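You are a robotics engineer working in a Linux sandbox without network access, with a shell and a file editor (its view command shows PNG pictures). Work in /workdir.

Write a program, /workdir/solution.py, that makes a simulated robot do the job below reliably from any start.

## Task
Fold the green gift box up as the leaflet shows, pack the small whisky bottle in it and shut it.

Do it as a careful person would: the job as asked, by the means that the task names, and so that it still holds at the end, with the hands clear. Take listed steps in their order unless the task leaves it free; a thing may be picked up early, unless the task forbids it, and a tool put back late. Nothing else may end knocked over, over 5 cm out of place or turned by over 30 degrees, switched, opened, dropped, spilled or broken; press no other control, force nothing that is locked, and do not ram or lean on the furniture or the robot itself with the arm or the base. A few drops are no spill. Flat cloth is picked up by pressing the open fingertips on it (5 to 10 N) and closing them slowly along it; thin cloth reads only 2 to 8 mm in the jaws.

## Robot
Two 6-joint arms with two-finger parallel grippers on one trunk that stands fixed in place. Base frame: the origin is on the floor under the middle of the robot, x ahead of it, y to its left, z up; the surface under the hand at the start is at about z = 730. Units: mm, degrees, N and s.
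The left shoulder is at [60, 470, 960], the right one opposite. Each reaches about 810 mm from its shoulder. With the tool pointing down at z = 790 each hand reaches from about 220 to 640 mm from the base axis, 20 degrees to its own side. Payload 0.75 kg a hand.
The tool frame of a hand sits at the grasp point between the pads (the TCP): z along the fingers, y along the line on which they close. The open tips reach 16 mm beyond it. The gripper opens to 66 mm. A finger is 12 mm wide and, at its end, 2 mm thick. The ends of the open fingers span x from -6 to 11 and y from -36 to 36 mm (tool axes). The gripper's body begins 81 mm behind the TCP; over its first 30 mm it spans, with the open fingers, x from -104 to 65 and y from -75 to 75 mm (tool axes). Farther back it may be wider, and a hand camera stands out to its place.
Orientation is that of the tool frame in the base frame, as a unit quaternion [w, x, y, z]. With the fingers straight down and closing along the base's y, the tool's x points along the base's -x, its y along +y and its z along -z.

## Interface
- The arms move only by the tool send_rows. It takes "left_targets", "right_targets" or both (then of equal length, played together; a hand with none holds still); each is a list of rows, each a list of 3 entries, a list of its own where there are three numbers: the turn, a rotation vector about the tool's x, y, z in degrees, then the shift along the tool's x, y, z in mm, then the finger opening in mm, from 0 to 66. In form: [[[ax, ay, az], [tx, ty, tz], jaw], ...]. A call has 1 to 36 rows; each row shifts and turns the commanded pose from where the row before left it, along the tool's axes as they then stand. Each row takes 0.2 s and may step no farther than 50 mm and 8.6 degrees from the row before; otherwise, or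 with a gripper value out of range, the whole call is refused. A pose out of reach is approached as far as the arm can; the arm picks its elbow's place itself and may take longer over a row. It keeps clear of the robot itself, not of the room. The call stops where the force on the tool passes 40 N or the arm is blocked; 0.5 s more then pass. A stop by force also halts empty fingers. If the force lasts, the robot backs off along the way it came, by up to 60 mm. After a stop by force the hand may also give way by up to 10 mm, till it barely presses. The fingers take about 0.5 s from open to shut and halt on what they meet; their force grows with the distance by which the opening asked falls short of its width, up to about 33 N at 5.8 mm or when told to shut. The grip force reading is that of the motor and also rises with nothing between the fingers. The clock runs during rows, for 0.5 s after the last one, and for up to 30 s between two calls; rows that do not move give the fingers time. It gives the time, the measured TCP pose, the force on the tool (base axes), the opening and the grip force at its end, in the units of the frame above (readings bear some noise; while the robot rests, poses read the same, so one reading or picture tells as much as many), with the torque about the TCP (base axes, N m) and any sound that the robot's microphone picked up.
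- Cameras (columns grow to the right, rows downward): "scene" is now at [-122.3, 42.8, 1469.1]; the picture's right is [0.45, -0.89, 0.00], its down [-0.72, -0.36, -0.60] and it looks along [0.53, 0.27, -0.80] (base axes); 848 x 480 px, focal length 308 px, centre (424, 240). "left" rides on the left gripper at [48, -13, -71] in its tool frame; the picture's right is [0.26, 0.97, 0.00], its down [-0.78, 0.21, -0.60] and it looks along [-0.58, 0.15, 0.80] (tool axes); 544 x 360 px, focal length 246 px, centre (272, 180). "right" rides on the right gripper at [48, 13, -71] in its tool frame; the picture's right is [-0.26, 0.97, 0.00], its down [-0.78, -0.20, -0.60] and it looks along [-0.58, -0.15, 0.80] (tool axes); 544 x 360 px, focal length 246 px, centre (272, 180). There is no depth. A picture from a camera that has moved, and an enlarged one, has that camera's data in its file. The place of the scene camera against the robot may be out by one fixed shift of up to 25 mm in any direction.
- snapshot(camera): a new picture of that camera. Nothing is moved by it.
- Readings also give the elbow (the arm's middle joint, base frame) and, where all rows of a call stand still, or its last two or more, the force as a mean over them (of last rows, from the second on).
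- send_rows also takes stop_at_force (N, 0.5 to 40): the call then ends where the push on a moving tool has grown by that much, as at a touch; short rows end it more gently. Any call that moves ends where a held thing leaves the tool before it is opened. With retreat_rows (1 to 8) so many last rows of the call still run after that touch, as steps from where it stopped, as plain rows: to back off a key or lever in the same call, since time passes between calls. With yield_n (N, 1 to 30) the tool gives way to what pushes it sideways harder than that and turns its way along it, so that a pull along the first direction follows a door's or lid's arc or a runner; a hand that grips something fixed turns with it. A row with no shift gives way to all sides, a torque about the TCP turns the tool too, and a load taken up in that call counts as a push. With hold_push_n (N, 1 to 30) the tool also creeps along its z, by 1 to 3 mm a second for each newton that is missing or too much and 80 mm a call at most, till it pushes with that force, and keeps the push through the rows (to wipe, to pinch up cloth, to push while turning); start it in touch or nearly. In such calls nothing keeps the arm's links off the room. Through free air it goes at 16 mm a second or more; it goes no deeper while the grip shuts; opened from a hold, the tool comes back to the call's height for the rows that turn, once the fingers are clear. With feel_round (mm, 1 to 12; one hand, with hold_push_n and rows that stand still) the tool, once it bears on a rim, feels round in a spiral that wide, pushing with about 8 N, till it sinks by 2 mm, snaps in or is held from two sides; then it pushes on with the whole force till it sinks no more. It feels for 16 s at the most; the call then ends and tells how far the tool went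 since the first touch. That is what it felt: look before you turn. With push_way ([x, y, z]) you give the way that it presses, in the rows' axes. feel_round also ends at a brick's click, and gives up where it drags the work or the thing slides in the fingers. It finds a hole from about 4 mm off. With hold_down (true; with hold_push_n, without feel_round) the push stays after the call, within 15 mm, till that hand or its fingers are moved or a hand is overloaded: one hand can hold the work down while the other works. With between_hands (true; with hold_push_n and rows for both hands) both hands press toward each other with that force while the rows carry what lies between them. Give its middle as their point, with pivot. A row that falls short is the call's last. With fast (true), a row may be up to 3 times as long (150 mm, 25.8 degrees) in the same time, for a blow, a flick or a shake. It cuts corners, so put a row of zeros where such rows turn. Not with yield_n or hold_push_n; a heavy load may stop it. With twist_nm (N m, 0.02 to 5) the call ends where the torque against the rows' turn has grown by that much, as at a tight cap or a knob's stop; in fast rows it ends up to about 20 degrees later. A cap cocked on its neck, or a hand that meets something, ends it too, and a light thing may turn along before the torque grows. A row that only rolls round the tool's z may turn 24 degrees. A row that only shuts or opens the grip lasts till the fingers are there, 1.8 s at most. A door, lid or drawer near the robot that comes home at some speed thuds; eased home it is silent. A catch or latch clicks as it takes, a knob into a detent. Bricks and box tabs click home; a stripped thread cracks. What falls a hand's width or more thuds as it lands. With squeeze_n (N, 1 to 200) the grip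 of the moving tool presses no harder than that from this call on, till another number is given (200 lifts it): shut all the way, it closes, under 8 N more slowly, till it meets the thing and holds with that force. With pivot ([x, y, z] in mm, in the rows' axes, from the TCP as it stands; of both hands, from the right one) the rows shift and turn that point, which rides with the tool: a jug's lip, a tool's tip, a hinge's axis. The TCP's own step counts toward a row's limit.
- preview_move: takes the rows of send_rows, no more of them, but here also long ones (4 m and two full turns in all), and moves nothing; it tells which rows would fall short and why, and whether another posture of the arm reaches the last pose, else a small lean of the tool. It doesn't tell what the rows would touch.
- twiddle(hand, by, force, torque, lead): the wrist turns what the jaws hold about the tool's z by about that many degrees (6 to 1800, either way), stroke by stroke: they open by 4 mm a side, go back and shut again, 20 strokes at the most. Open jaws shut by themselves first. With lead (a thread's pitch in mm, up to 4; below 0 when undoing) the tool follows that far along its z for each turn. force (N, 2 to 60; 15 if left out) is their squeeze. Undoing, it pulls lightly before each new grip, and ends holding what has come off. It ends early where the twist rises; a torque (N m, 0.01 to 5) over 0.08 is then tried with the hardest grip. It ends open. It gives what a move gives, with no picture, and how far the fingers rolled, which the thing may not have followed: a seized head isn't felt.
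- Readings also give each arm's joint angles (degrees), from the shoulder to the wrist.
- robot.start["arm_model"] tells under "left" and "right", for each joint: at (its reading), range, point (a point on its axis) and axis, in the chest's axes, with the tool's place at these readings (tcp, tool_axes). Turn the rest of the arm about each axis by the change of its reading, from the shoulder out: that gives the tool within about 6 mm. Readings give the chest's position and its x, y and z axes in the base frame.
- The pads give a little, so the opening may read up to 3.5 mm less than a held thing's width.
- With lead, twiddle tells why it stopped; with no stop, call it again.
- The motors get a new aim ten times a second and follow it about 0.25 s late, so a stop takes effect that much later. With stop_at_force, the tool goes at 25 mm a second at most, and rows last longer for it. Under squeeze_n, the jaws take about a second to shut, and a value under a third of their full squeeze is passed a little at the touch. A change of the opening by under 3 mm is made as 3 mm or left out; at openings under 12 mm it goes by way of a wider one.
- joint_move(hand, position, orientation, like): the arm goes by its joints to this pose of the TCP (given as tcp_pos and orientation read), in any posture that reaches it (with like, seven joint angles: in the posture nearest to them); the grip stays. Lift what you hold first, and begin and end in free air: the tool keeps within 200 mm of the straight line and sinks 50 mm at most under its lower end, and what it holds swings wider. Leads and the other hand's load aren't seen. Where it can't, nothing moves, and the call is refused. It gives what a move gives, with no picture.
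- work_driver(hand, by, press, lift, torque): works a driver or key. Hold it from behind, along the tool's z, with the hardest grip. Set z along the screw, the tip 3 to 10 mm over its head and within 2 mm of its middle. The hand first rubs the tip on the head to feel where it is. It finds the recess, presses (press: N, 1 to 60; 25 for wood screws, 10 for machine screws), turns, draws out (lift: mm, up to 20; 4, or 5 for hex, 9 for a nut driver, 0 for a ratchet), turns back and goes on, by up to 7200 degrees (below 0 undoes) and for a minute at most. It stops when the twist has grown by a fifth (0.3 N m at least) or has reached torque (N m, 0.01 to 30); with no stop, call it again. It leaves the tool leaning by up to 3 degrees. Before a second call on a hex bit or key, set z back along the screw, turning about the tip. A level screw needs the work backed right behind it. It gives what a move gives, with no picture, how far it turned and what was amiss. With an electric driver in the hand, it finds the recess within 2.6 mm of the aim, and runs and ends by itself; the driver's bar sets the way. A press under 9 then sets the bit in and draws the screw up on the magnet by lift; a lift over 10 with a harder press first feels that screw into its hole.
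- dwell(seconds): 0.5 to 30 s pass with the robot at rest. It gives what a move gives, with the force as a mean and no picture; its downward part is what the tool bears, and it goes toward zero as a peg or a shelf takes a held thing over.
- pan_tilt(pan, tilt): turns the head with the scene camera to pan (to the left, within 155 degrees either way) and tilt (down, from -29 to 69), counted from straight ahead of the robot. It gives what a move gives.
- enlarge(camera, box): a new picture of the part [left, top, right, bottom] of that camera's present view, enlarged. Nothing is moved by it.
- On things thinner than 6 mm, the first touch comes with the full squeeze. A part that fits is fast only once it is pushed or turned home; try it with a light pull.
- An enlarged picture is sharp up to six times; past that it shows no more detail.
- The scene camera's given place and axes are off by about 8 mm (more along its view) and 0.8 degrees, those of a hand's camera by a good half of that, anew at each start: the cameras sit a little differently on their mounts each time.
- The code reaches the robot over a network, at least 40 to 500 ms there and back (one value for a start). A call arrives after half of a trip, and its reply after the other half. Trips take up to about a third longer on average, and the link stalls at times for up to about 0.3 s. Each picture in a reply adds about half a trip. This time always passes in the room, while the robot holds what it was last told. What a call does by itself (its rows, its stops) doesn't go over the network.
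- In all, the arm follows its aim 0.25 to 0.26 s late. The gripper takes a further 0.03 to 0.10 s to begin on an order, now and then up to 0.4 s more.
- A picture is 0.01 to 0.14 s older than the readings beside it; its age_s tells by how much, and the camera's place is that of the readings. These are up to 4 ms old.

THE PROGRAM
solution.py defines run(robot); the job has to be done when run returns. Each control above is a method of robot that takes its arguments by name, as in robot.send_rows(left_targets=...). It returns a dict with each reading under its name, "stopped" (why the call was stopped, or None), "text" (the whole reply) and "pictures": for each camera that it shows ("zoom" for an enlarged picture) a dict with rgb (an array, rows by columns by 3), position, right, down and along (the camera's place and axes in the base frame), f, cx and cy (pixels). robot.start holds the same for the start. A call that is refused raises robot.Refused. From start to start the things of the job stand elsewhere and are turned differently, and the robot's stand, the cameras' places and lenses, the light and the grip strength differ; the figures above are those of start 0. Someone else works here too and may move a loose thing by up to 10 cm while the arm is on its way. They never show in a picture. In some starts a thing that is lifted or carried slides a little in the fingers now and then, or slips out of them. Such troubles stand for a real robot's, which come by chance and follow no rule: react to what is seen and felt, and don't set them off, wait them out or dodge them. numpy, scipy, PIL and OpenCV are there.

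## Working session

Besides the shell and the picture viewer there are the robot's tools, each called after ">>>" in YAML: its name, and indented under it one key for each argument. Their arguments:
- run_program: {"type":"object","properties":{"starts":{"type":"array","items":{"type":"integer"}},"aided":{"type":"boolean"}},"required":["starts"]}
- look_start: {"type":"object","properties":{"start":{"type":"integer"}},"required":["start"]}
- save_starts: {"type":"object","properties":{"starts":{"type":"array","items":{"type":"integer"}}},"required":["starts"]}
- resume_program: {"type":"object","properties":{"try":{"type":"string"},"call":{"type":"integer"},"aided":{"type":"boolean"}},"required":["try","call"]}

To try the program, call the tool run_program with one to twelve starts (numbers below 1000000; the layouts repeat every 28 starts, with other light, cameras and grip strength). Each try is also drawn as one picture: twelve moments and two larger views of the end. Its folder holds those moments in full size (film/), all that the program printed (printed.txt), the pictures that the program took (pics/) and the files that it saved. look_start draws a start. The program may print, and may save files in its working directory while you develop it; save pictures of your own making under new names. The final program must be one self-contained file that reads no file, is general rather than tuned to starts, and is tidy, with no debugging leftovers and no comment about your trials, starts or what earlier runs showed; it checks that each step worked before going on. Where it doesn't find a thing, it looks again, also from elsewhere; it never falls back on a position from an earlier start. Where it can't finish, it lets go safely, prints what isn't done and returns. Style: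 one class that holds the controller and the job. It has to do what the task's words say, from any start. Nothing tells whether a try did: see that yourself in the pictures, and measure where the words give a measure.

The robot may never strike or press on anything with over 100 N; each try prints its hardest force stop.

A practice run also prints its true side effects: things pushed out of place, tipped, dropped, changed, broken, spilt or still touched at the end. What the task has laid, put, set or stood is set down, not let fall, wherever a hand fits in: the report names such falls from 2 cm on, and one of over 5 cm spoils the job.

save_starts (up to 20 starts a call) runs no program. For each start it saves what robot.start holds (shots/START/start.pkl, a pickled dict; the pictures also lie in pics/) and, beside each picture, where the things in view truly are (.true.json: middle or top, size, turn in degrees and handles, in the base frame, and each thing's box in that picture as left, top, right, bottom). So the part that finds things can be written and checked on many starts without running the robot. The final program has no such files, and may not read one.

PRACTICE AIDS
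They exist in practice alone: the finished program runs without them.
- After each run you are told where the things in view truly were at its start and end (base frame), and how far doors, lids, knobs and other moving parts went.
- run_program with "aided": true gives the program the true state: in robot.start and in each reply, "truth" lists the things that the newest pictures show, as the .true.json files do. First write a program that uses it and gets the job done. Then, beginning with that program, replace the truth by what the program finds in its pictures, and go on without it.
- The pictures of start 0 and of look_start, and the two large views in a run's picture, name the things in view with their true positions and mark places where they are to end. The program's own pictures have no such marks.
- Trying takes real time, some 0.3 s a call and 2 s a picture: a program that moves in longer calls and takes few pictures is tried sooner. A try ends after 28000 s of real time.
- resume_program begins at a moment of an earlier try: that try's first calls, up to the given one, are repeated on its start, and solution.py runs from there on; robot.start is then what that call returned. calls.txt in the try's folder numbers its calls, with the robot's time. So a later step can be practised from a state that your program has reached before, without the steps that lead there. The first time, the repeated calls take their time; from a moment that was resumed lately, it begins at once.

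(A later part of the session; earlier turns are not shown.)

```bash
cd /workdir && cat src/20_looks.py src/30_hands.py; cat dev/e42.py; cat dev/e35.py; cat build.sh
```

```text
    # ---------------------------------------------------------------- cameras

    def camera(self, source, told, errors):
        """True place and axes of a camera, from what it tells (for a hand: the joint angles) and from its errors."""
        if source == "scene":
            return told[0] + errors[:3], turn(errors[3:]) @ told[1]
        tip, tool = self.chain(source, told + errors[:6])[:2]
        place, axes = self.arm[source].lens
        return tip + tool @ (place + errors[6:9]) + errors[12:], tool @ turn(errors[9:12]) @ axes

    def corrected(self, source, picture):
        view = view_of(picture)
        view.source, view.told = source, (view.position, view.axes)
        if source != "scene":
            place, axes = self.arm[source].lens
            tool = view.axes @ axes.T
            view.told = self.solve(source, view.position - tool @ place, tool, self.joints(source))[0]
        view.position, view.axes = self.camera(source, view.told, self.errors[source])
        return view

    def sighting(self, view):
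        """Pose of the flat blank as one picture has it, with its weight, or None."""
        state = search(view, self.state(), self.box[2] + np.arange(-9, 10, 3))
        state, covariance, agreeing = fit([view], state, np.r_[30, 30, 10, 30, 6, 6, np.zeros(len(CREASES))], (20, 14, 9, 5, 3, 3))
        if agreeing < 90:
            return None
        rot, shift = (part[0] for part in placed(state))
        order = np.ix_(*[[0, 1, 3, 4, 5, 2]] * 2)
        return SimpleNamespace(
            source=view.source, told=view.told, rot=view.axes.T @ rot, shift=(shift - view.position) @ view.axes, agreeing=agreeing,
            weight=np.linalg.inv(np.linalg.cholesky(covariance[order] + np.diag([.3, .3, .3, .08, .08, .08]) ** 2)))

    def adjust(self):
        """Finds the errors of arms and cameras that make all sightings agree; each batch saw the blank in one place."""
        spread = np.concatenate([*ERROR_SPREAD.values()])

        def split(values):
            return dict(zip(ERROR_SPREAD, np.split(values[:len(spread)], [15, 30]))), values[len(spread):].reshape(-1, 3)

        def misfit(values):
            errors, poses = split(values)
            parts = [values[:len(spread)] / spread]
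            for (_, batch), (x, y, yaw) in zip(self.sightings, poses):
                for seen in batch:
                    position, axes = self.camera(seen.source, seen.told, errors[seen.source])
                    tilt = np.degrees(cv2.Rodrigues(axes @ seen.rot @ turn([0, 0, -yaw]))[0].ravel())
                    parts.append(seen.weight @ np.r_[position + axes @ seen.shift - [x, y, TABLE], tilt])
            return np.concatenate(parts)

        begin = np.concatenate([*self.errors.values()] + [pose for pose, _ in self.sightings])
        result = least_squares(misfit, least_squares(misfit, begin, max_nfev=5).x, loss="cauchy", f_scale=3., max_nfev=12)
        self.errors, poses = split(result.x)
        self.box = poses[-1]
        for hand, arm in self.arm.items():
            arm.offset, arm.shift = self.errors[hand][:6], self.errors[hand][12:]
            arm.goal = self.pose(hand)
        return result

    def state(self):
        return np.r_[self.box, 0, 0, 0, [self.crease[name] for name in CREASES]]

    def look(self, source, middle=None, width=232):
        """New picture of a camera; that of the scene camera is enlarged round a point, if one is given."""
        if middle is None:
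            return self.corrected(source, self.call("snapshot", camera=source)["pictures"][source])
        size = np.array([width, width * 480 // 848])
        corner = np.clip(project(self.overview, middle) - size / 2, 0, [848, 480] - size).astype(int)
        box = [*corner.tolist(), *(corner + size).tolist()]
        return self.corrected(source, self.call("enlarge", camera=source, box=box)["pictures"]["zoom"])

    def look_at_box(self):
        corners = np.concatenate(faces(placed(self.state())))
        return self.look("scene", (corners.min(axis=0) + corners.max(axis=0)) / 2)

    def locate(self, ranges=None, hands=()):
        """Finds where the box stands, and the angles of the creases that `ranges` names; gives how far it has moved."""
        ranges, before = ranges or {}, self.box
        spread = np.r_[12, 12, 6, 0, 0, 0, [8. if name in ranges else 1. for name in CREASES]]
        for attempt in range(3):
            if attempt == 2 or before is None:
                self.overview = self.look("scene")
                self.box = np.array([400., 0., 0.]) if self.box is None else self.box
                self.box = search(self.overview, self.state(), range(-180, 180, 6))[:3]
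            views = [self.look_at_box()] + [self.look(hand) for hand in (HANDS if attempt else hands)]
            near = fit(views, self.state(), spread)[0]
            anywhere = fit(views, search(views[0], self.state(), self.box[2] + np.arange(-30, 31, 5)), spread)[0]
            state = anywhere if likeness(views[0], anywhere) > likeness(views[0], near) + 400 else near
            state = scan(views, state, ranges)
            state, covariance, agreeing = fit(views, state, np.r_[spread[:6], np.sqrt(spread[6:])], (8, 5, 3, 3))
            moved = np.linalg.norm(state[:2] - self.box[:2])
            self.box, self.seen = state[:3], views[0]
            if agreeing > 90 and np.diag(covariance)[:3].max() < 1.5 and moved < 40:
                self.crease.update({name: state[6 + CREASES.index(name)] for name in ranges})
                return 0. if before is None else np.linalg.norm((self.box - before)[:2]) + 2 * abs(wrap(self.box[2] - before[2]))
        self.box = before
        raise Failed("the box is not to be seen")

    def check_still(self):
        """Fails if the box no longer stands where it was last found."""
        view = self.look_at_box()
        found = search(view, self.state(), self.box[2] + np.arange(-40, 41, 8))
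        if likeness(view, found) > likeness(view, self.state()) + 2000:
            raise Failed("the box has been moved")

    def find_bottle(self):
        """Finds the bottle and makes sure of it from above, with the left hand's camera and the scene camera together."""
        axes = lean(0, -90)
        for source in "scene", "scene", "left", "right":
            guess = search_bottle([self.look(source)])
            for _ in range(3):
                if guess is None:
                    break
                above = self.within_reach("left", np.r_[guess[:2], TABLE + 195] + 45 * axes[:, 0], axes)
                self.play({"left": self.swing("left", above, axes, 66.)})
                self.bottle = search_bottle([self.look("scene", guess[:3], 170), self.look("left")])
                if self.bottle is not None and np.linalg.norm((self.bottle - guess)[:2]) < 25:
                    return
                guess = self.bottle
            self.stand_aside(*HANDS)
        raise Failed("the bottle is not to be seen")

    def stand_aside(self, *hands):
        self.play({hand: self.swing(hand, np.array([330., -390. * SIDE[hand], TABLE + 290]), lean(5, 30 * SIDE[hand]), 66.)
                   for hand in hands})

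    def calibrate(self, height):
        """Has every camera look at the flat blank, the hands from several sides, and works out the errors of the readings."""
        for _ in range(3):
            batch = [self.sighting(self.seen)]
            for hand, side in SIDE.items():
                for tilt, heading, roll in ((38, 120, 180), (40, 120, 90), (30, 0, 135), (38, 30, -90), (20, 0, 45)):
                    axes = lean(tilt, heading * side, roll * side)
                    sight = axes @ turn([0, -20, 0]) @ UP
                    tip = self.at(0, 42, 0) - axes @ self.arm[hand].lens[0]
                    tip += sight * (TABLE + height - tip[2]) / sight[2]
                    position = self.within_reach(hand, tip, axes)
                    if position is not None:
                        self.play({hand: self.swing(hand, position, axes, 66.)})
                        batch.append(self.sighting(self.look(hand)))
                self.stand_aside(hand)
            batch = [seen for seen in batch if seen]
            if self.locate() < 6 and all(sum(seen.source == hand for seen in batch) > 2 for hand in HANDS):
                self.sightings.append((self.box, batch))
                self.adjust()
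                self.overview = self.look("scene")
                return
        raise Failed("the hands' cameras do not see the blank lie still")

    # ---------------------------------------------------------------- ways of using a hand

    @staticmethod
    def lower_pad(point, axes, jaw):
        """Where a hand stands when the end of its lower finger's pad is at the point."""
        return point + axes[:, 1] * np.sign(axes[2, 1]) * jaw / 2

    def approach(self, hand, position, axes, jaw, *more, watch=False):
        """Swings a free hand to a pose, goes on through more points and settles on the last.

        With `watch`, it first makes sure from that pose that the box is still there."""
        path = self.swing(hand, position, axes, jaw)
        if watch:
            self.play({hand: path})
            self.check_still()
            path = []
        for k, point in enumerate(more):
            path += self.line(path[-1] if path else hand, point, speed=20., ease=k == len(more) - 1)
        self.play({hand: path})
        self.settle(hand)

    def withdraw(self, hand, *shifts):
        """Takes a hand off the work by these steps along the box's axes, to where its camera sees the box between the fingers."""
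        if self.arm[hand].push[2] < -4:
            self.go(hand, push=-2 * UP)
        position, axes = self.pose(hand)
        self.arm[hand].goal = position, axes
        steps = position + np.cumsum([self.way(*shift) for shift in shifts], axis=0)
        self.play({hand: self.route(hand, *[dict(position=step, speed=20. if k else 8.) for k, step in enumerate(steps)])},
                  free=False)
        path = self.swing(hand, np.array([370., -250. * SIDE[hand], TABLE + 210]), lean(18, 92 * SIDE[hand]))
        self.play({hand: path + self.line(path[-1], jaw=66.)})

    def backward(self, hand, length):
        """Step back along a hand's fingers, in the box's axes."""
        return -length * self.pose(hand)[1][:, 2] @ turn([0, 0, self.box[2]])

    def let_go(self):
        """Frees both hands from whatever they touch and takes them away: back along their fingers, or else straight up."""
        for back, hand in product((40, 0), HANDS[::-1]):
            self.arm[hand].goal = self.pose(hand)
            if self.pose(hand)[0][2] < TABLE + 190:
                with suppress(Failed, self.robot.Refused):
                    opened = self.line(hand, jaw=min(self.now[hand + "_grip_width"] + 20, 66.))[-1]
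                    self.play({hand: self.line(hand) + [opened] * 3}, free=False, squeeze_n=200)
                    self.withdraw(hand, self.backward(hand, back) + 10 * UP, self.backward(hand, back / 2) + 50 * UP)

    def hold(self, hand, x, y, axes, jaw=60., force=18., height=CARD, watch=False):
        """Presses the box on the table with both fingertips."""
        over = self.at(x, y, height + 13)
        self.approach(hand, over - 90 * axes[:, 2] + 40 * UP, axes, jaw, over, watch=watch)
        self.press(hand, self.at(x, y, height + 1.5 + 6 * abs(axes[2, 0])), force)

    def press(self, hand, point, force):
        """Sets a hand down on a point and has it bear straight down with this force."""
        self.go(hand, point, push=-8 * UP, speed=4.)
        self.go(hand, push=np.clip(self.arm[hand].push - self.effort(hand), -8, 8) - force * UP)

    def check_held(self):
        """Finds the box again once a hand holds it."""
        if self.locate() > 16:
            raise Failed("the box has moved under the hand")

    def check_followed(self, hand, trouble):
        """Fails if a hand or its fingers have been kept from where they were sent."""
        if np.linalg.norm(self.miss(hand)) > 9 or self.now[hand + "_grip_width"] > self.arm[hand].jaw + 5:
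            raise Failed(trouble)

    def bear(self, hand, way, within=2.):
        """Pushes harder or less hard along a direction until a loaded hand stands on its goal."""
        for _ in range(8):
            short = -self.miss(hand) @ way
            if abs(short) < within or self.arm[hand].push @ way > 23:
                return
            self.go(hand, push=self.arm[hand].push + np.clip(.7 * short / (way @ self.compliance(hand) @ way), -3, 3) * way)

    def set_jaw(self, hand, jaw):
        self.play({hand: self.line(hand, jaw=jaw) * 4}, free=False)

    def pinch(self, hand, grip, axes, *waypoints, watch=False):
        """Comes in by these offsets from the grip, along the box's axes, and shuts the fingers on the card."""
        first, *more = (grip + self.way(*offset) for offset in waypoints)
        self.approach(hand, first, axes, 32., *more, grip, watch=watch)
        self.set_jaw(hand, 0.)

    def release(self, hand, *shifts):
        self.set_jaw(hand, 26.)
        self.withdraw(hand, *shifts)

    def pinch_front(self, hand):
        """Takes the upright front wall between the fingers: low while it is loose, else clear of wings and bottle."""
        side, (x, y) = SIDE[hand], (52, -81) if len(self.latched) == 2 else (15, -64)
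        grip = self.spot("front", side * x, y, -CARD / 2, self.crease)
        self.pinch(hand, grip, self.aimed(41, 90 + 90 * side), (72 * side, 0, 103), (0, 0, 40), watch=True)
        return grip

    def drag(self, grips, shift, spin=0.):
        """Slides the blank under the fingertips of one hand, or turns it too under those of both."""
        for hand, grip in grips.items():
            self.hold(hand, *self.local(grip)[:2], DRAG[hand], jaw=12., force=10.)
        self.check_still()
        middle, paths = self.at(0, 42, 0), {}
        parts = np.linspace(0, 1, int(max(np.linalg.norm(shift) / 10, abs(spin) / 5)) + 4)
        for hand in grips:
            position, axes = self.arm[hand].goal
            points = np.array([middle + f * shift + turn([0, 0, f * spin]) @ (position - middle) for f in parts])
            paths[hand] = [(point, axes, 12., 4 * way - 9 * UP) for point, way in zip(points, unit(np.gradient(points, axis=0)))]
            paths[hand] += [paths[hand][-1], (points[-1], axes, 12., -9 * UP)]
        self.play(paths)
        self.box = np.r_[(middle + shift + turn([0, 0, spin]) @ (self.at(0, 0, 0) - middle))[:2], self.box[2] + spin]
        for hand in grips:
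            self.withdraw(hand, (0, 0, 40))

    def place_blank(self):
        """One stroke toward the work place: the blank is slid to where both hands reach it, and turned about its middle."""
        def fits(hand, point):
            ends = point, middle + shift + turn([0, 0, spin]) @ (point - middle)
            return (cv2.pointPolygonTest(OUTLINE, self.local(point)[:2].tolist(), True) > 16
                    and all(self.roomy(hand, end, DRAG[hand]) for end in ends))

        middle, spin = self.at(0, 42, 0), wrap(-90 - self.box[2])
        shift = np.r_[self.place[0] + 42, max(self.place[1], -55) if abs(spin) > 12 else self.place[1], TABLE] - middle
        spin /= max(np.ceil(abs(spin) / 72), 1)
        spoke = np.outer(range(20, 140, 5), turn([0, 0, -spin / 2])[:, 1])          # the outermost grips slip least
        grips = {hand: point for hand, side in SIDE.items() for point in middle - side * spoke if fits(hand, point)}
        if np.linalg.norm(shift) < 45 and abs(spin) > 3 and len(grips) == 2:
            self.drag(grips, shift, spin)
        else:
            hand, grip = HANDS[int(middle[1] < 0)], middle + [np.clip(330 - middle[0], 0, 80), 0, 0]
            parts = [f for f in np.linspace(1, .1, 10) if self.roomy(hand, grip + f * shift, DRAG[hand])]
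            self.drag({hand: grip}, max(parts, default=1) * shift)

    def slide_box(self):
        """Slides the box by its upright front wall to the work place, and sets it square to the robot."""
        hand = min(HANDS, key=lambda hand: (hand not in self.latched and self.crease[f"{hand} outer"] > 25,
                                            SIDE[hand] * (self.box[1] - EASY_PLACE[1])))      # not past a raised side flap
        grip = self.local(self.pinch_front(hand))
        self.box = np.r_[self.place, -90]
        axes = self.aimed(41, 90 + 90 * SIDE[hand])
        self.play({hand: self.route(hand, dict(position=self.arm[hand].goal[0] + 6 * UP, speed=3.),
                                    dict(position=self.at(*grip) + 6 * UP, axes=axes, speed=8., spin=3.),
                                    dict(position=self.at(*grip), speed=3.))}, free=False)
        self.release(hand, (SIDE[hand] * 10, 0, 40), (SIDE[hand] * 30, 0, 40))

    def square_up(self, within=14.):
        """Brings the box to the work place, unless it stands there."""
        step = self.place_blank if self.crease["front"] < 60 else self.slide_box
        self.ensure("placing the box", lambda _: step(), self.locate, tries=9, done=lambda: (
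            np.linalg.norm(self.box[:2] - self.place) < within and abs(wrap(self.box[2] + 90)) < 2 + within / 3.5))
def run(robot):
    j=Dev.load(robot,'/workdir/runs/056_start2/state_117.pkl'); j.overview=j.look('scene')
    j.VERBOSE=('fold_front','bend_back','fold_ears','roll_side'); j.stages('raise_walls','roll_sides')
def run(robot):
    j=Dev(robot); j.VERBOSE=('fold_front','lift_back','bend_back','fold_ears','roll_side','fold_wing','fold_tuck','pack_bottle','shut_lid','slide_box'); j.stages()
#!/bin/bash
# ./build.sh dev/exp.py  -> solution.py with dev helpers;  ./build.sh final -> clean program
cd /workdir
if [ "$1" = final ]; then cat src/*.py > solution.py; else cat $(ls src/*.py | grep -v 99_) dev/devbase.py "$@" > solution.py; fi
python3 -m py_compile solution.py
```

```bash
cd /workdir && cat dev/devbase.py; sed -n '/#427 == packing/,$p' runs/060_start35/log.txt | cut -c1-260 | head -50; sed -n 425,445p runs/060_start35/calls.txt | cut -c1-200; tail -20 runs/060_start35/printed.txt
```

```text
import pickle, builtins, time
np.set_printoptions(precision=1,suppress=True,linewidth=200)
_LOG=open('log.txt','w')
def print(*a,**k): builtins.print(*a,**k,file=_LOG,flush=True)
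L,R='left','right'; _JL=[]
def _name(t): return t['name'][15:].replace(' wall top',' top').replace(' wall','').replace(' lid wing',' wing').replace(' flap','')
def _short(n): return n if ' ' not in n else ''.join(w[0] for w in n.split())
class Dev(GiftBoxJob):
    def new_arm(s,*a): A=super().new_arm(*a); A.v2=1; return A
    ncall=0; shift=np.zeros(3); _old={}
    def call(s,control,**a):
        r=super().call(control,**a); s.ncall+=1
        for l in r.get('text','').split('\n'):
            if any(w in l for w in('sound','click','thud','short','heard','crack','slid','clear')): print('  !!',s.ncall,l[:160])
        if r.get('stopped'): print('  !! stopped',s.ncall,r['stopped'][:160])
        return r
    def angles(s): return {_name(t):t['now'] for t in s.now.get('truth',[]) if 'now' in t and 'gift' in t['name']}
    def thing(s,word):
        for t in s.now.get('truth',[]):
            if t['name'].endswith(word): return (*t['centre'],t['yaw'],t['tilt'])
    def brief(s,*keys):
        o=s.angles(); old=s._old; s._old={**old,**o}
        return ' '.join(f'{_short(k)}={v:.0f}' for k,v in sorted(o.items()) if k in keys or abs(v-old.get(k,0))>2)
    def truepose(s):
        a=s.angles(); pl=fold(a); A=[];B=[]
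        for t in s.now.get('truth',[]):
            if 'now' in t and 'gift' in t['name']:
                n=_name(t); p=PANELS[n][0]; ok=True
                while p!='floor': ok&=p in a; p=PANELS[p][0]
                if ok: A.append((pl[n][0]@[*PANELS[n][1],.8]+pl[n][1])[:2]); B.append(t['pivot'][:2])
        if len(A)<3: return np.full(3,np.nan)
        A=np.array(A)@[1,1j];B=np.array(B)@[1,1j]
        y=np.angle(((B-B.mean())*(A-A.mean()).conj()).sum()); c=B.mean()-np.exp(1j*y)*A.mean()
        return np.array([c.real,c.imag,np.degrees(y)])
    def locate(s,ranges=None,hands=()):
        n=s.ncall; m=super().locate(ranges,hands); a=s.angles(); e=s.box-s.truepose(); e[2]=wrap(e[2])
        print(f'#{s.ncall} box',s.box,'err',e,*[f'{_short(k)}:{s.crease[k]:.0f}/{a.get(k,np.nan):.0f}' for k in ranges or()],'|',s.brief(),f'({s.ncall-n} looks)' if s.ncall-n>1+len(hands) else ''); return m
    def find_bottle(s):
        n=s.ncall; super().find_bottle(); t=s.thing('bottle'); print(f'#{s.ncall} bottle',s.bottle,'true',t,f'({s.ncall-n} calls)' if s.ncall-n>4 else '')
    VERBOSE=()
    def play(s,paths,*a,**k):
        import sys; f=sys._getframe(); names=[]
        while f: names.append(f.f_code.co_name); f=f.f_back
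        loud=[n for n in names if n in s.VERBOSE] and not {'approach','withdraw'}&set(names)
        q0={h:s.joints(h) for h in paths}
        super().play(paths,*a,**k)
        for h in paths:
            A=s.arm[h]; q=s.joints(h); _JL.append(dict(n=s.ncall,h=h,q0=q0[h],q=q,goal=A.q.copy(),way=A.way.copy(),sent=s.solve(h,*A.sent,q)[0],push=A.push.copy(),free=k.get('free',a[0] if a else True),by=names[1:5],miss=s.miss(h),doubt=A.doubt,F=s.now.get(h+'_force')))
        if loud:
            for h in paths: s.show(h,' '.join(n for n in names[1:3] if n[0]!='<')+' '+s.brief())
    def ensure(s,what,step,look,done,tries=4):
        def logged(n):
            print(f'#{s.ncall} == {what} {n}'); s.save(f'{s.ncall}',False); step(n)
        super().ensure(what,logged,look,done,tries)
    def stages(s,first='prepare',last='shut'):
        S=['prepare','raise_walls','fold_all_ears','roll_sides','fold_lid_flaps','pack','shut']
        try:
            for n in S[S.index(first):S.index(last)+1]: getattr(s,n)()
            print('END OK',s.ncall,'t',s.now.get('time'),{_short(k):round(v) for k,v in s._old.items()})
        except (Failed,s.robot.Refused) as e: print('END FAILED',n,e); s.let_go()
        s.save('end',False)
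    def adjust(s):
        r=super().adjust(); print('cal',s.box,[len(b) for _,b in s.sightings],'rms max',np.sqrt((r.fun[36:].reshape(-1,6)**2).mean(1)).max().round(1),*[e[:6].round(1).tolist() for e in list(s.errors.values())[:2]]); return r
    def peek(s,tag="",P=None,w=190):
        s.look('scene',s.at(0,0,30) if P is None else P,w); print(f'#{s.ncall}',tag,s.brief())
    def show(s,h,tag=''):
        R=turn([0,0,s.box[2]])
        print(f'#{s.ncall}',tag,h[0],'at',s.local(s.pose(h)[0]),'miss',s.miss(h)@R,'E',s.effort(h)@R,'w',s.now[h+'_grip_width'])
    def save(s,name,tell=True):
        d={k:v for k,v in s.__dict__.items() if k not in('robot',)}; d['now']={k:v for k,v in s.now.items() if k!='pictures'}
        for k in('overview','seen'): d[k]=SimpleNamespace(**{a:b for a,b in vars(d[k]).items() if np.size(b[0] if isinstance(b,tuple) else b)<99})
        pickle.dump(_JL,open('joints.pkl','wb')); pickle.dump(d,open(f'state_{name}.pkl','wb')); tell and print('saved',name,'at call',s.ncall,'t',s.now.get('time'))
    @classmethod
    def load(cls,robot,path):
        s=cls.__new__(cls); s.__dict__.update(pickle.load(open(path,'rb'))); s.robot=robot; s.now.update(robot.start)
        s.__dict__.setdefault('siding',np.array([548.,200,745]))
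        for h,A in s.arm.items():
            if not hasattr(A,'v2'): A.doubt=5.; A.sent=s.command(h,s.joints(h)); A.v2=1
        return s
def quiet(j):
    j.call('pan_tilt',pan=-120,tilt=-20); j.call('snapshot',camera='scene')
#427 == packing the bottle 0
#429 find_bottle find_bottle  l at [-212.5  143.9  196.2] miss [0.7 1.5 1.2] E [-0.5 -0.9 -0.6] w 65.9
#431 bottle [555.9 151.6 745.  277.9  90. ] true (564.0, 151.0, 744.0, 7.0, 90) 
#436 go move_bottle  l at [-187.6  160.4    6.1] miss [0.7 0.2 1.1] E [-0.   0.1 -0.7] w 65.9
#437 set_jaw grasp  l at [-191.1  161.3    4.2] miss [-2.7  1.  -0.8] E [ 0.4 -0.1  0.4] w 0.0
packing the bottle: the bottle is not in the hand
#441 box [391.7 -21.8 -90.4] err [-4.8  0.7 -0. ] |  
#441 == packing the bottle 1
#443 find_bottle find_bottle  l at [-161.   110.3  196.3] miss [-1.5  0.1  1.3] E [ 0.6  0.6 -1. ] w 65.9
#446 find_bottle find_bottle  l at [-164.5  106.5  194.8] miss [-1.8  0.3 -0.2] E [ 0.6  0.4 -0. ] w 65.9
#448 bottle [554.   90.8 745.  250.3  90. ] true (561.0, 90.0, 744.0, -20.0, 90) (7 calls)
packing the bottle: the left hand cannot reach [559. 104. 845.]
#449 box [391.7 -21.7 -90.5] err [-5.  1.  0.] |  
#449 == packing the bottle 2
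#451 find_bottle find_bottle  l at [-160.6  110.5  195.9] miss [0.3 0.1 0.9] E [-0.1 -0.1 -0.5] w 65.9
#454 find_bottle find_bottle  l at [-164.4  106.3  194.8] miss [-1.6  0.4 -0.2] E [0.4 0.2 0. ] w 65.9
#456 bottle [554.   91.1 745.  250.2  90. ] true (561.0, 90.0, 744.0, -20.0, 90) (7 calls)
packing the bottle: the left hand cannot reach [559. 104. 845.]
#457 box [391.7 -21.6 -90.6] err [-5.   1.  -0.1] |  
#457 == packing the bottle 3
#459 find_bottle find_bottle  l at [-160.7  110.9  195.4] miss [-0.2  0.8  0.4] E [-0.1 -0.3 -0.2] w 65.9
#462 find_bottle find_bottle  l at [-162.8  106.5  194.6] miss [ 0.   0.8 -0.4] E [-0.3 -0.5  0.4] w 65.9
#464 bottle [554.2  91.1 745.  250.4  90. ] true (561.0, 90.0, 744.0, -20.0, 90) (7 calls)
packing the bottle: the left hand cannot reach [559. 104. 845.]
#465 box [391.7 -21.7 -90.4] err [-5.   0.9  0. ] |  
END FAILED pack packing the bottle did not come right
425 857.6 s enlarge
426 857.7 s snapshot
427 857.8 s snapshot
428 865.0 s snapshot
429 868.3 s send_rows
430 868.4 s enlarge
431 868.5 s snapshot
432 871.9 s send_rows
433 872.6 s send_rows
434 873.4 s send_rows
435 874.2 s send_rows
436 876.0 s send_rows
437 877.4 s send_rows
438 879.0 s send_rows
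439 882.2 s send_rows
440 886.2 s send_rows
441 886.2 s enlarge
442 886.7 s snapshot
443 889.8 s send_rows
444 889.9 s enlarge
445 890.0 s snapshot
```

```bash
cd /workdir && sed -n '/#422 == packing/,/== lid 0/p' runs/060_start28/log.txt | cut -c1-260 | head -50; echo; sed -n '/#36 == laying/,/== placing/p' runs/060_start55/log.txt | cut -c1-260 | head -40; ls runs/060_start35
```

```text
#422 == packing the bottle 0
#424 find_bottle find_bottle  l at [-271.8  148.3  194.9] miss [-0.2 -2.8 -0.1] E [ 0.6  1.9 -0.5] w 65.9
#426 bottle [546.  229.7 745.  270.1  90. ] true (544.0, 232.0, 744.0, 180.0, 90) 
#429 go move_bottle  l at [-240.2  153.1    6.4] miss [-0.8  1.1  1.4] E [ 0.3  0.1 -1.1] w 65.9
#430 set_jaw grasp  l at [-240.6  151.2    5.5] miss [-1.3 -0.9  0.5] E [ 0.6  1.  -1.1] w 0.0
packing the bottle: the bottle is not in the hand
#434 box [391.3   5.9 -90.4] err [ 4.8 -0.6  0.7] |  
#434 == packing the bottle 1
#436 find_bottle find_bottle  l at [-262.8   77.2  194.3] miss [-1.   1.  -0.7] E [ 0.  -0.6  0.8] w 65.9
#438 bottle [469.7 221.5 745.  259.7  90. ] true (467.0, 224.0, 744.0, 170.0, 90) 
#442 go move_bottle  l at [-229.9   79.3    5.4] miss [-0.  -0.1  0.4] E [ 0.1  0.3 -0.6] w 65.9
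#443 set_jaw grasp  l at [-229.9   79.5    5.4] miss [0.  0.  0.4] E [ 0.1  0.1 -0.4] w 56.6
#444 move_bottle pack_bottle  l at [-15.6  -0.2  58.9] miss [-1.6  1.8 -2.1] E [-0.3 -0.7  1.7] w 56.6
#445 box [391.2   5.6 -90.6] err [ 4.8 -1.   0.4] |  
#447 set_down pack_bottle  l at [-11.3  -1.4   6.7] miss [-0.2  0.6  1.1] E [ 0.3  0.1 -0.9] w 56.6
#448 set_jaw set_down  l at [-11.1  -2.2   8.3] miss [ 0.  -0.1  2.7] E [ 0.9  0.7 -2.5] w 65.9
#449 go set_down  l at [-9.7 -1.9 66.1] miss [ 1.4  0.2 -0.5] E [-0.9 -0.6  0.8] w 65.9
#452 box [390.5   6.2 -90.2] err [ 5.3 -0.7  0.4] |  
#452 == lid 0

#36 == laying the bottle by 0
#50 bottle [368.7 137.5 745.  246.2  90. ] true (368.0, 141.0, 744.0, 156.0, 90) 
laying the bottle by: the bottle is not in the hand
#61 bottle [425.1 127.7 745.  239.1  90. ] true (425.0, 131.0, 744.0, 149.0, 90) 
#61 == laying the bottle by 1
#74 bottle [545.2 173.2 745.  270.   90. ] true (547.0, 178.0, 744.0, -180.0, 90) 
#76 box [ 430.2 -168.1   25.3] err [-0.7 -2.3 -0.1] |  
#76 == placing the box 0
calls.txt
film
film.png
joints.pkl
log.txt
pics
printed.txt
solution.py
state_112.pkl
state_161.pkl
state_187.pkl
state_212.pkl
state_240.pkl
state_267.pkl
state_297.pkl
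state_320.pkl
state_33.pkl
state_346.pkl
state_384.pkl
state_408.pkl
state_427.pkl
state_441.pkl
state_449.pkl
state_457.pkl
state_65.pkl
state_77.pkl
state_96.pkl
state_end.pkl
```

```bash
cd /workdir && sed -n '/^def bottle_/,$p' src/05_vision.py | head -130; grep -n "^def " src/05_vision.py
```

```text
def bottle_parts(pose):
    """Whisky and cap in the base frame for a pose: the middle, a heading, and a tilt that is 0 standing and 90 lying."""
    rot = turn([0, 0, pose[3]]) @ turn([0, pose[4], 0])
    return WHISKY @ rot.T + pose[:3], CAP @ rot.T + pose[:3]


def bottle_match(views, pose):
    """For body and cap: how much more of its colour lies within its outline than round it, from -1 to 1.

    The body is amber, or amber and pale where its label faces the camera."""
    scales, weights = np.array([(.3, .6, .8, .92, 1.08, 1.2, 1.5), (.15, .15, .3, .4, -.45, -.3, -.25)])
    match = np.zeros(2)
    for view in views:
        rings = []
        for points in bottle_parts(pose):
            hull = cv2.convexHull(np.float32(project(view, points)))[:, 0] @ [1, 1j]
            run = np.cumsum(np.abs(hull - np.roll(hull, 1)))
            rim = np.interp(np.arange(80) / 80 * run[-1], run, hull, period=run[-1])
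            grown = rim.mean() + np.outer(scales, rim - rim.mean())
            rings.append(np.dstack([grown.real, grown.imag]))
        amber, pale, red = (sample(image, ring).mean(axis=1) @ weights
                            for image, ring in ((view.amber, rings[0]), (view.pale, rings[0]), (view.red, rings[1])))
        match += amber + np.clip(pale, 0, 4 * max(amber, 0)), red
    return match / len(views)


def fit_bottle(views, pose):
    """Draws a pose onto the bottle, at its height and tilt. Gives how well whisky and cap then match, and the pose."""
    def moved(by):
        return pose + [by[0], by[1], 0, by[2], 0]

    best = minimize(lambda by: -bottle_match(views, moved(by)) @ [2, 1], np.zeros(3), method="Nelder-Mead",
                    options={"initial_simplex": np.r_[np.zeros((1, 3)), np.diag([5, 5, 10])], "xatol": .2, "fatol": 1e-3}).x
    return bottle_match(views, moved(best)).clip(0).prod(), moved(best)


def search_bottle(views):
    """Tries the bottle, standing and lying, with its cap on every small red spot. Gives the best pose, or None."""
    poses = []
    for view in views:
        size = 8 * view.focus / np.linalg.norm(view.position - [430, 150, TABLE + 70])
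        spots = cv2.GaussianBlur(view.red, (0, 0), size * .7) - cv2.GaussianBlur(view.red, (0, 0), size * 2)
        spots[spots < cv2.dilate(spots, np.ones((15, 15)))] = 0
        for row, column in sorted(np.argwhere(spots > .08), key=lambda spot: -spots[tuple(spot)])[:40]:
            ray = view.axes @ np.r_[([column, row] - view.centre) / view.focus, 1]
            for tilt, height, headings in (0, 123, range(0, 180, 20)), (90, 15, range(0, 360, 15)):
                cap = view.position + ray * (TABLE + height - view.position[2]) / ray[2]
                if 200 < cap[0] < 700 and abs(cap[1]) < 450:
                    poses += [np.r_[cap + 57 * lean(-tilt, heading)[:, 2], heading, tilt] for heading in headings]
    poses.sort(key=lambda pose: -bottle_match(views, pose).clip(0).prod())
    match, pose = max((fit_bottle(views, pose) for pose in poses[:6]), key=lambda entry: entry[0], default=(0, None))
    return pose if match > BOTTLE_SEEN else None


def work_spot(view, bottle):
    """Place for the box at which the blank, the hands beside it and the bottle laid by are clear of all other things."""
    clear = (np.hypot(view.greener, view.yellower) < .2) | (view.vote > 0) & (view.greener < .8)
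    clear = np.maximum(clear, cv2.dilate(paint(clear.shape, [cv2.convexHull(np.float32(project(view, part)))
                                                             for part in bottle_parts(bottle)]), np.ones((9, 9))))
    blocked = cv2.morphologyEx(1 - sample(np.float32(clear), project(view, GROUND)), cv2.MORPH_OPEN, np.ones((4, 4)))
    room = np.array([(-108, -140), (-40, -342), (100, -342), (240, -80), (240, 90), (205, 342), (-40, 342), (-108, 140)])
    cost = cv2.filter2D(blocked, -1, np.float32(paint((231, 231), [room[:, ::-1] / GRID + 115])), borderType=cv2.BORDER_REPLICATE)
    x, y = GROUND[..., 0], GROUND[..., 1]
    cost = np.where((x > 356) & (x < 406) & (y > -106) & (y < 85), cost + .02 * (x - EASY_PLACE[0]) ** 2 + .005 * (y - EASY_PLACE[1]) ** 2, np.inf)
    return GROUND.reshape(-1, 3)[cost.argmin(), :2]
5:def view_of(picture):
26:def project(view, points):
31:def sample(image, pixels):
36:def paint(shape, polygons):
43:def placed(state):
50:def carry(places, panels, points):
54:def faces(places):
60:def border():
77:def hidden(view, places, points):
86:def edge_marks(view, state, reach):
111:def fit(views, state, spread, reaches=(16, 10, 6, 3, 3)):
133:def search(view, state, yaws):
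148:def likeness(view, state):
159:def scan(views, state, ranges):
169:def bottle_parts(pose):
175:def bottle_match(views, pose):
195:def fit_bottle(views, pose):
205:def search_bottle(views):
223:def work_spot(view, bottle):
```

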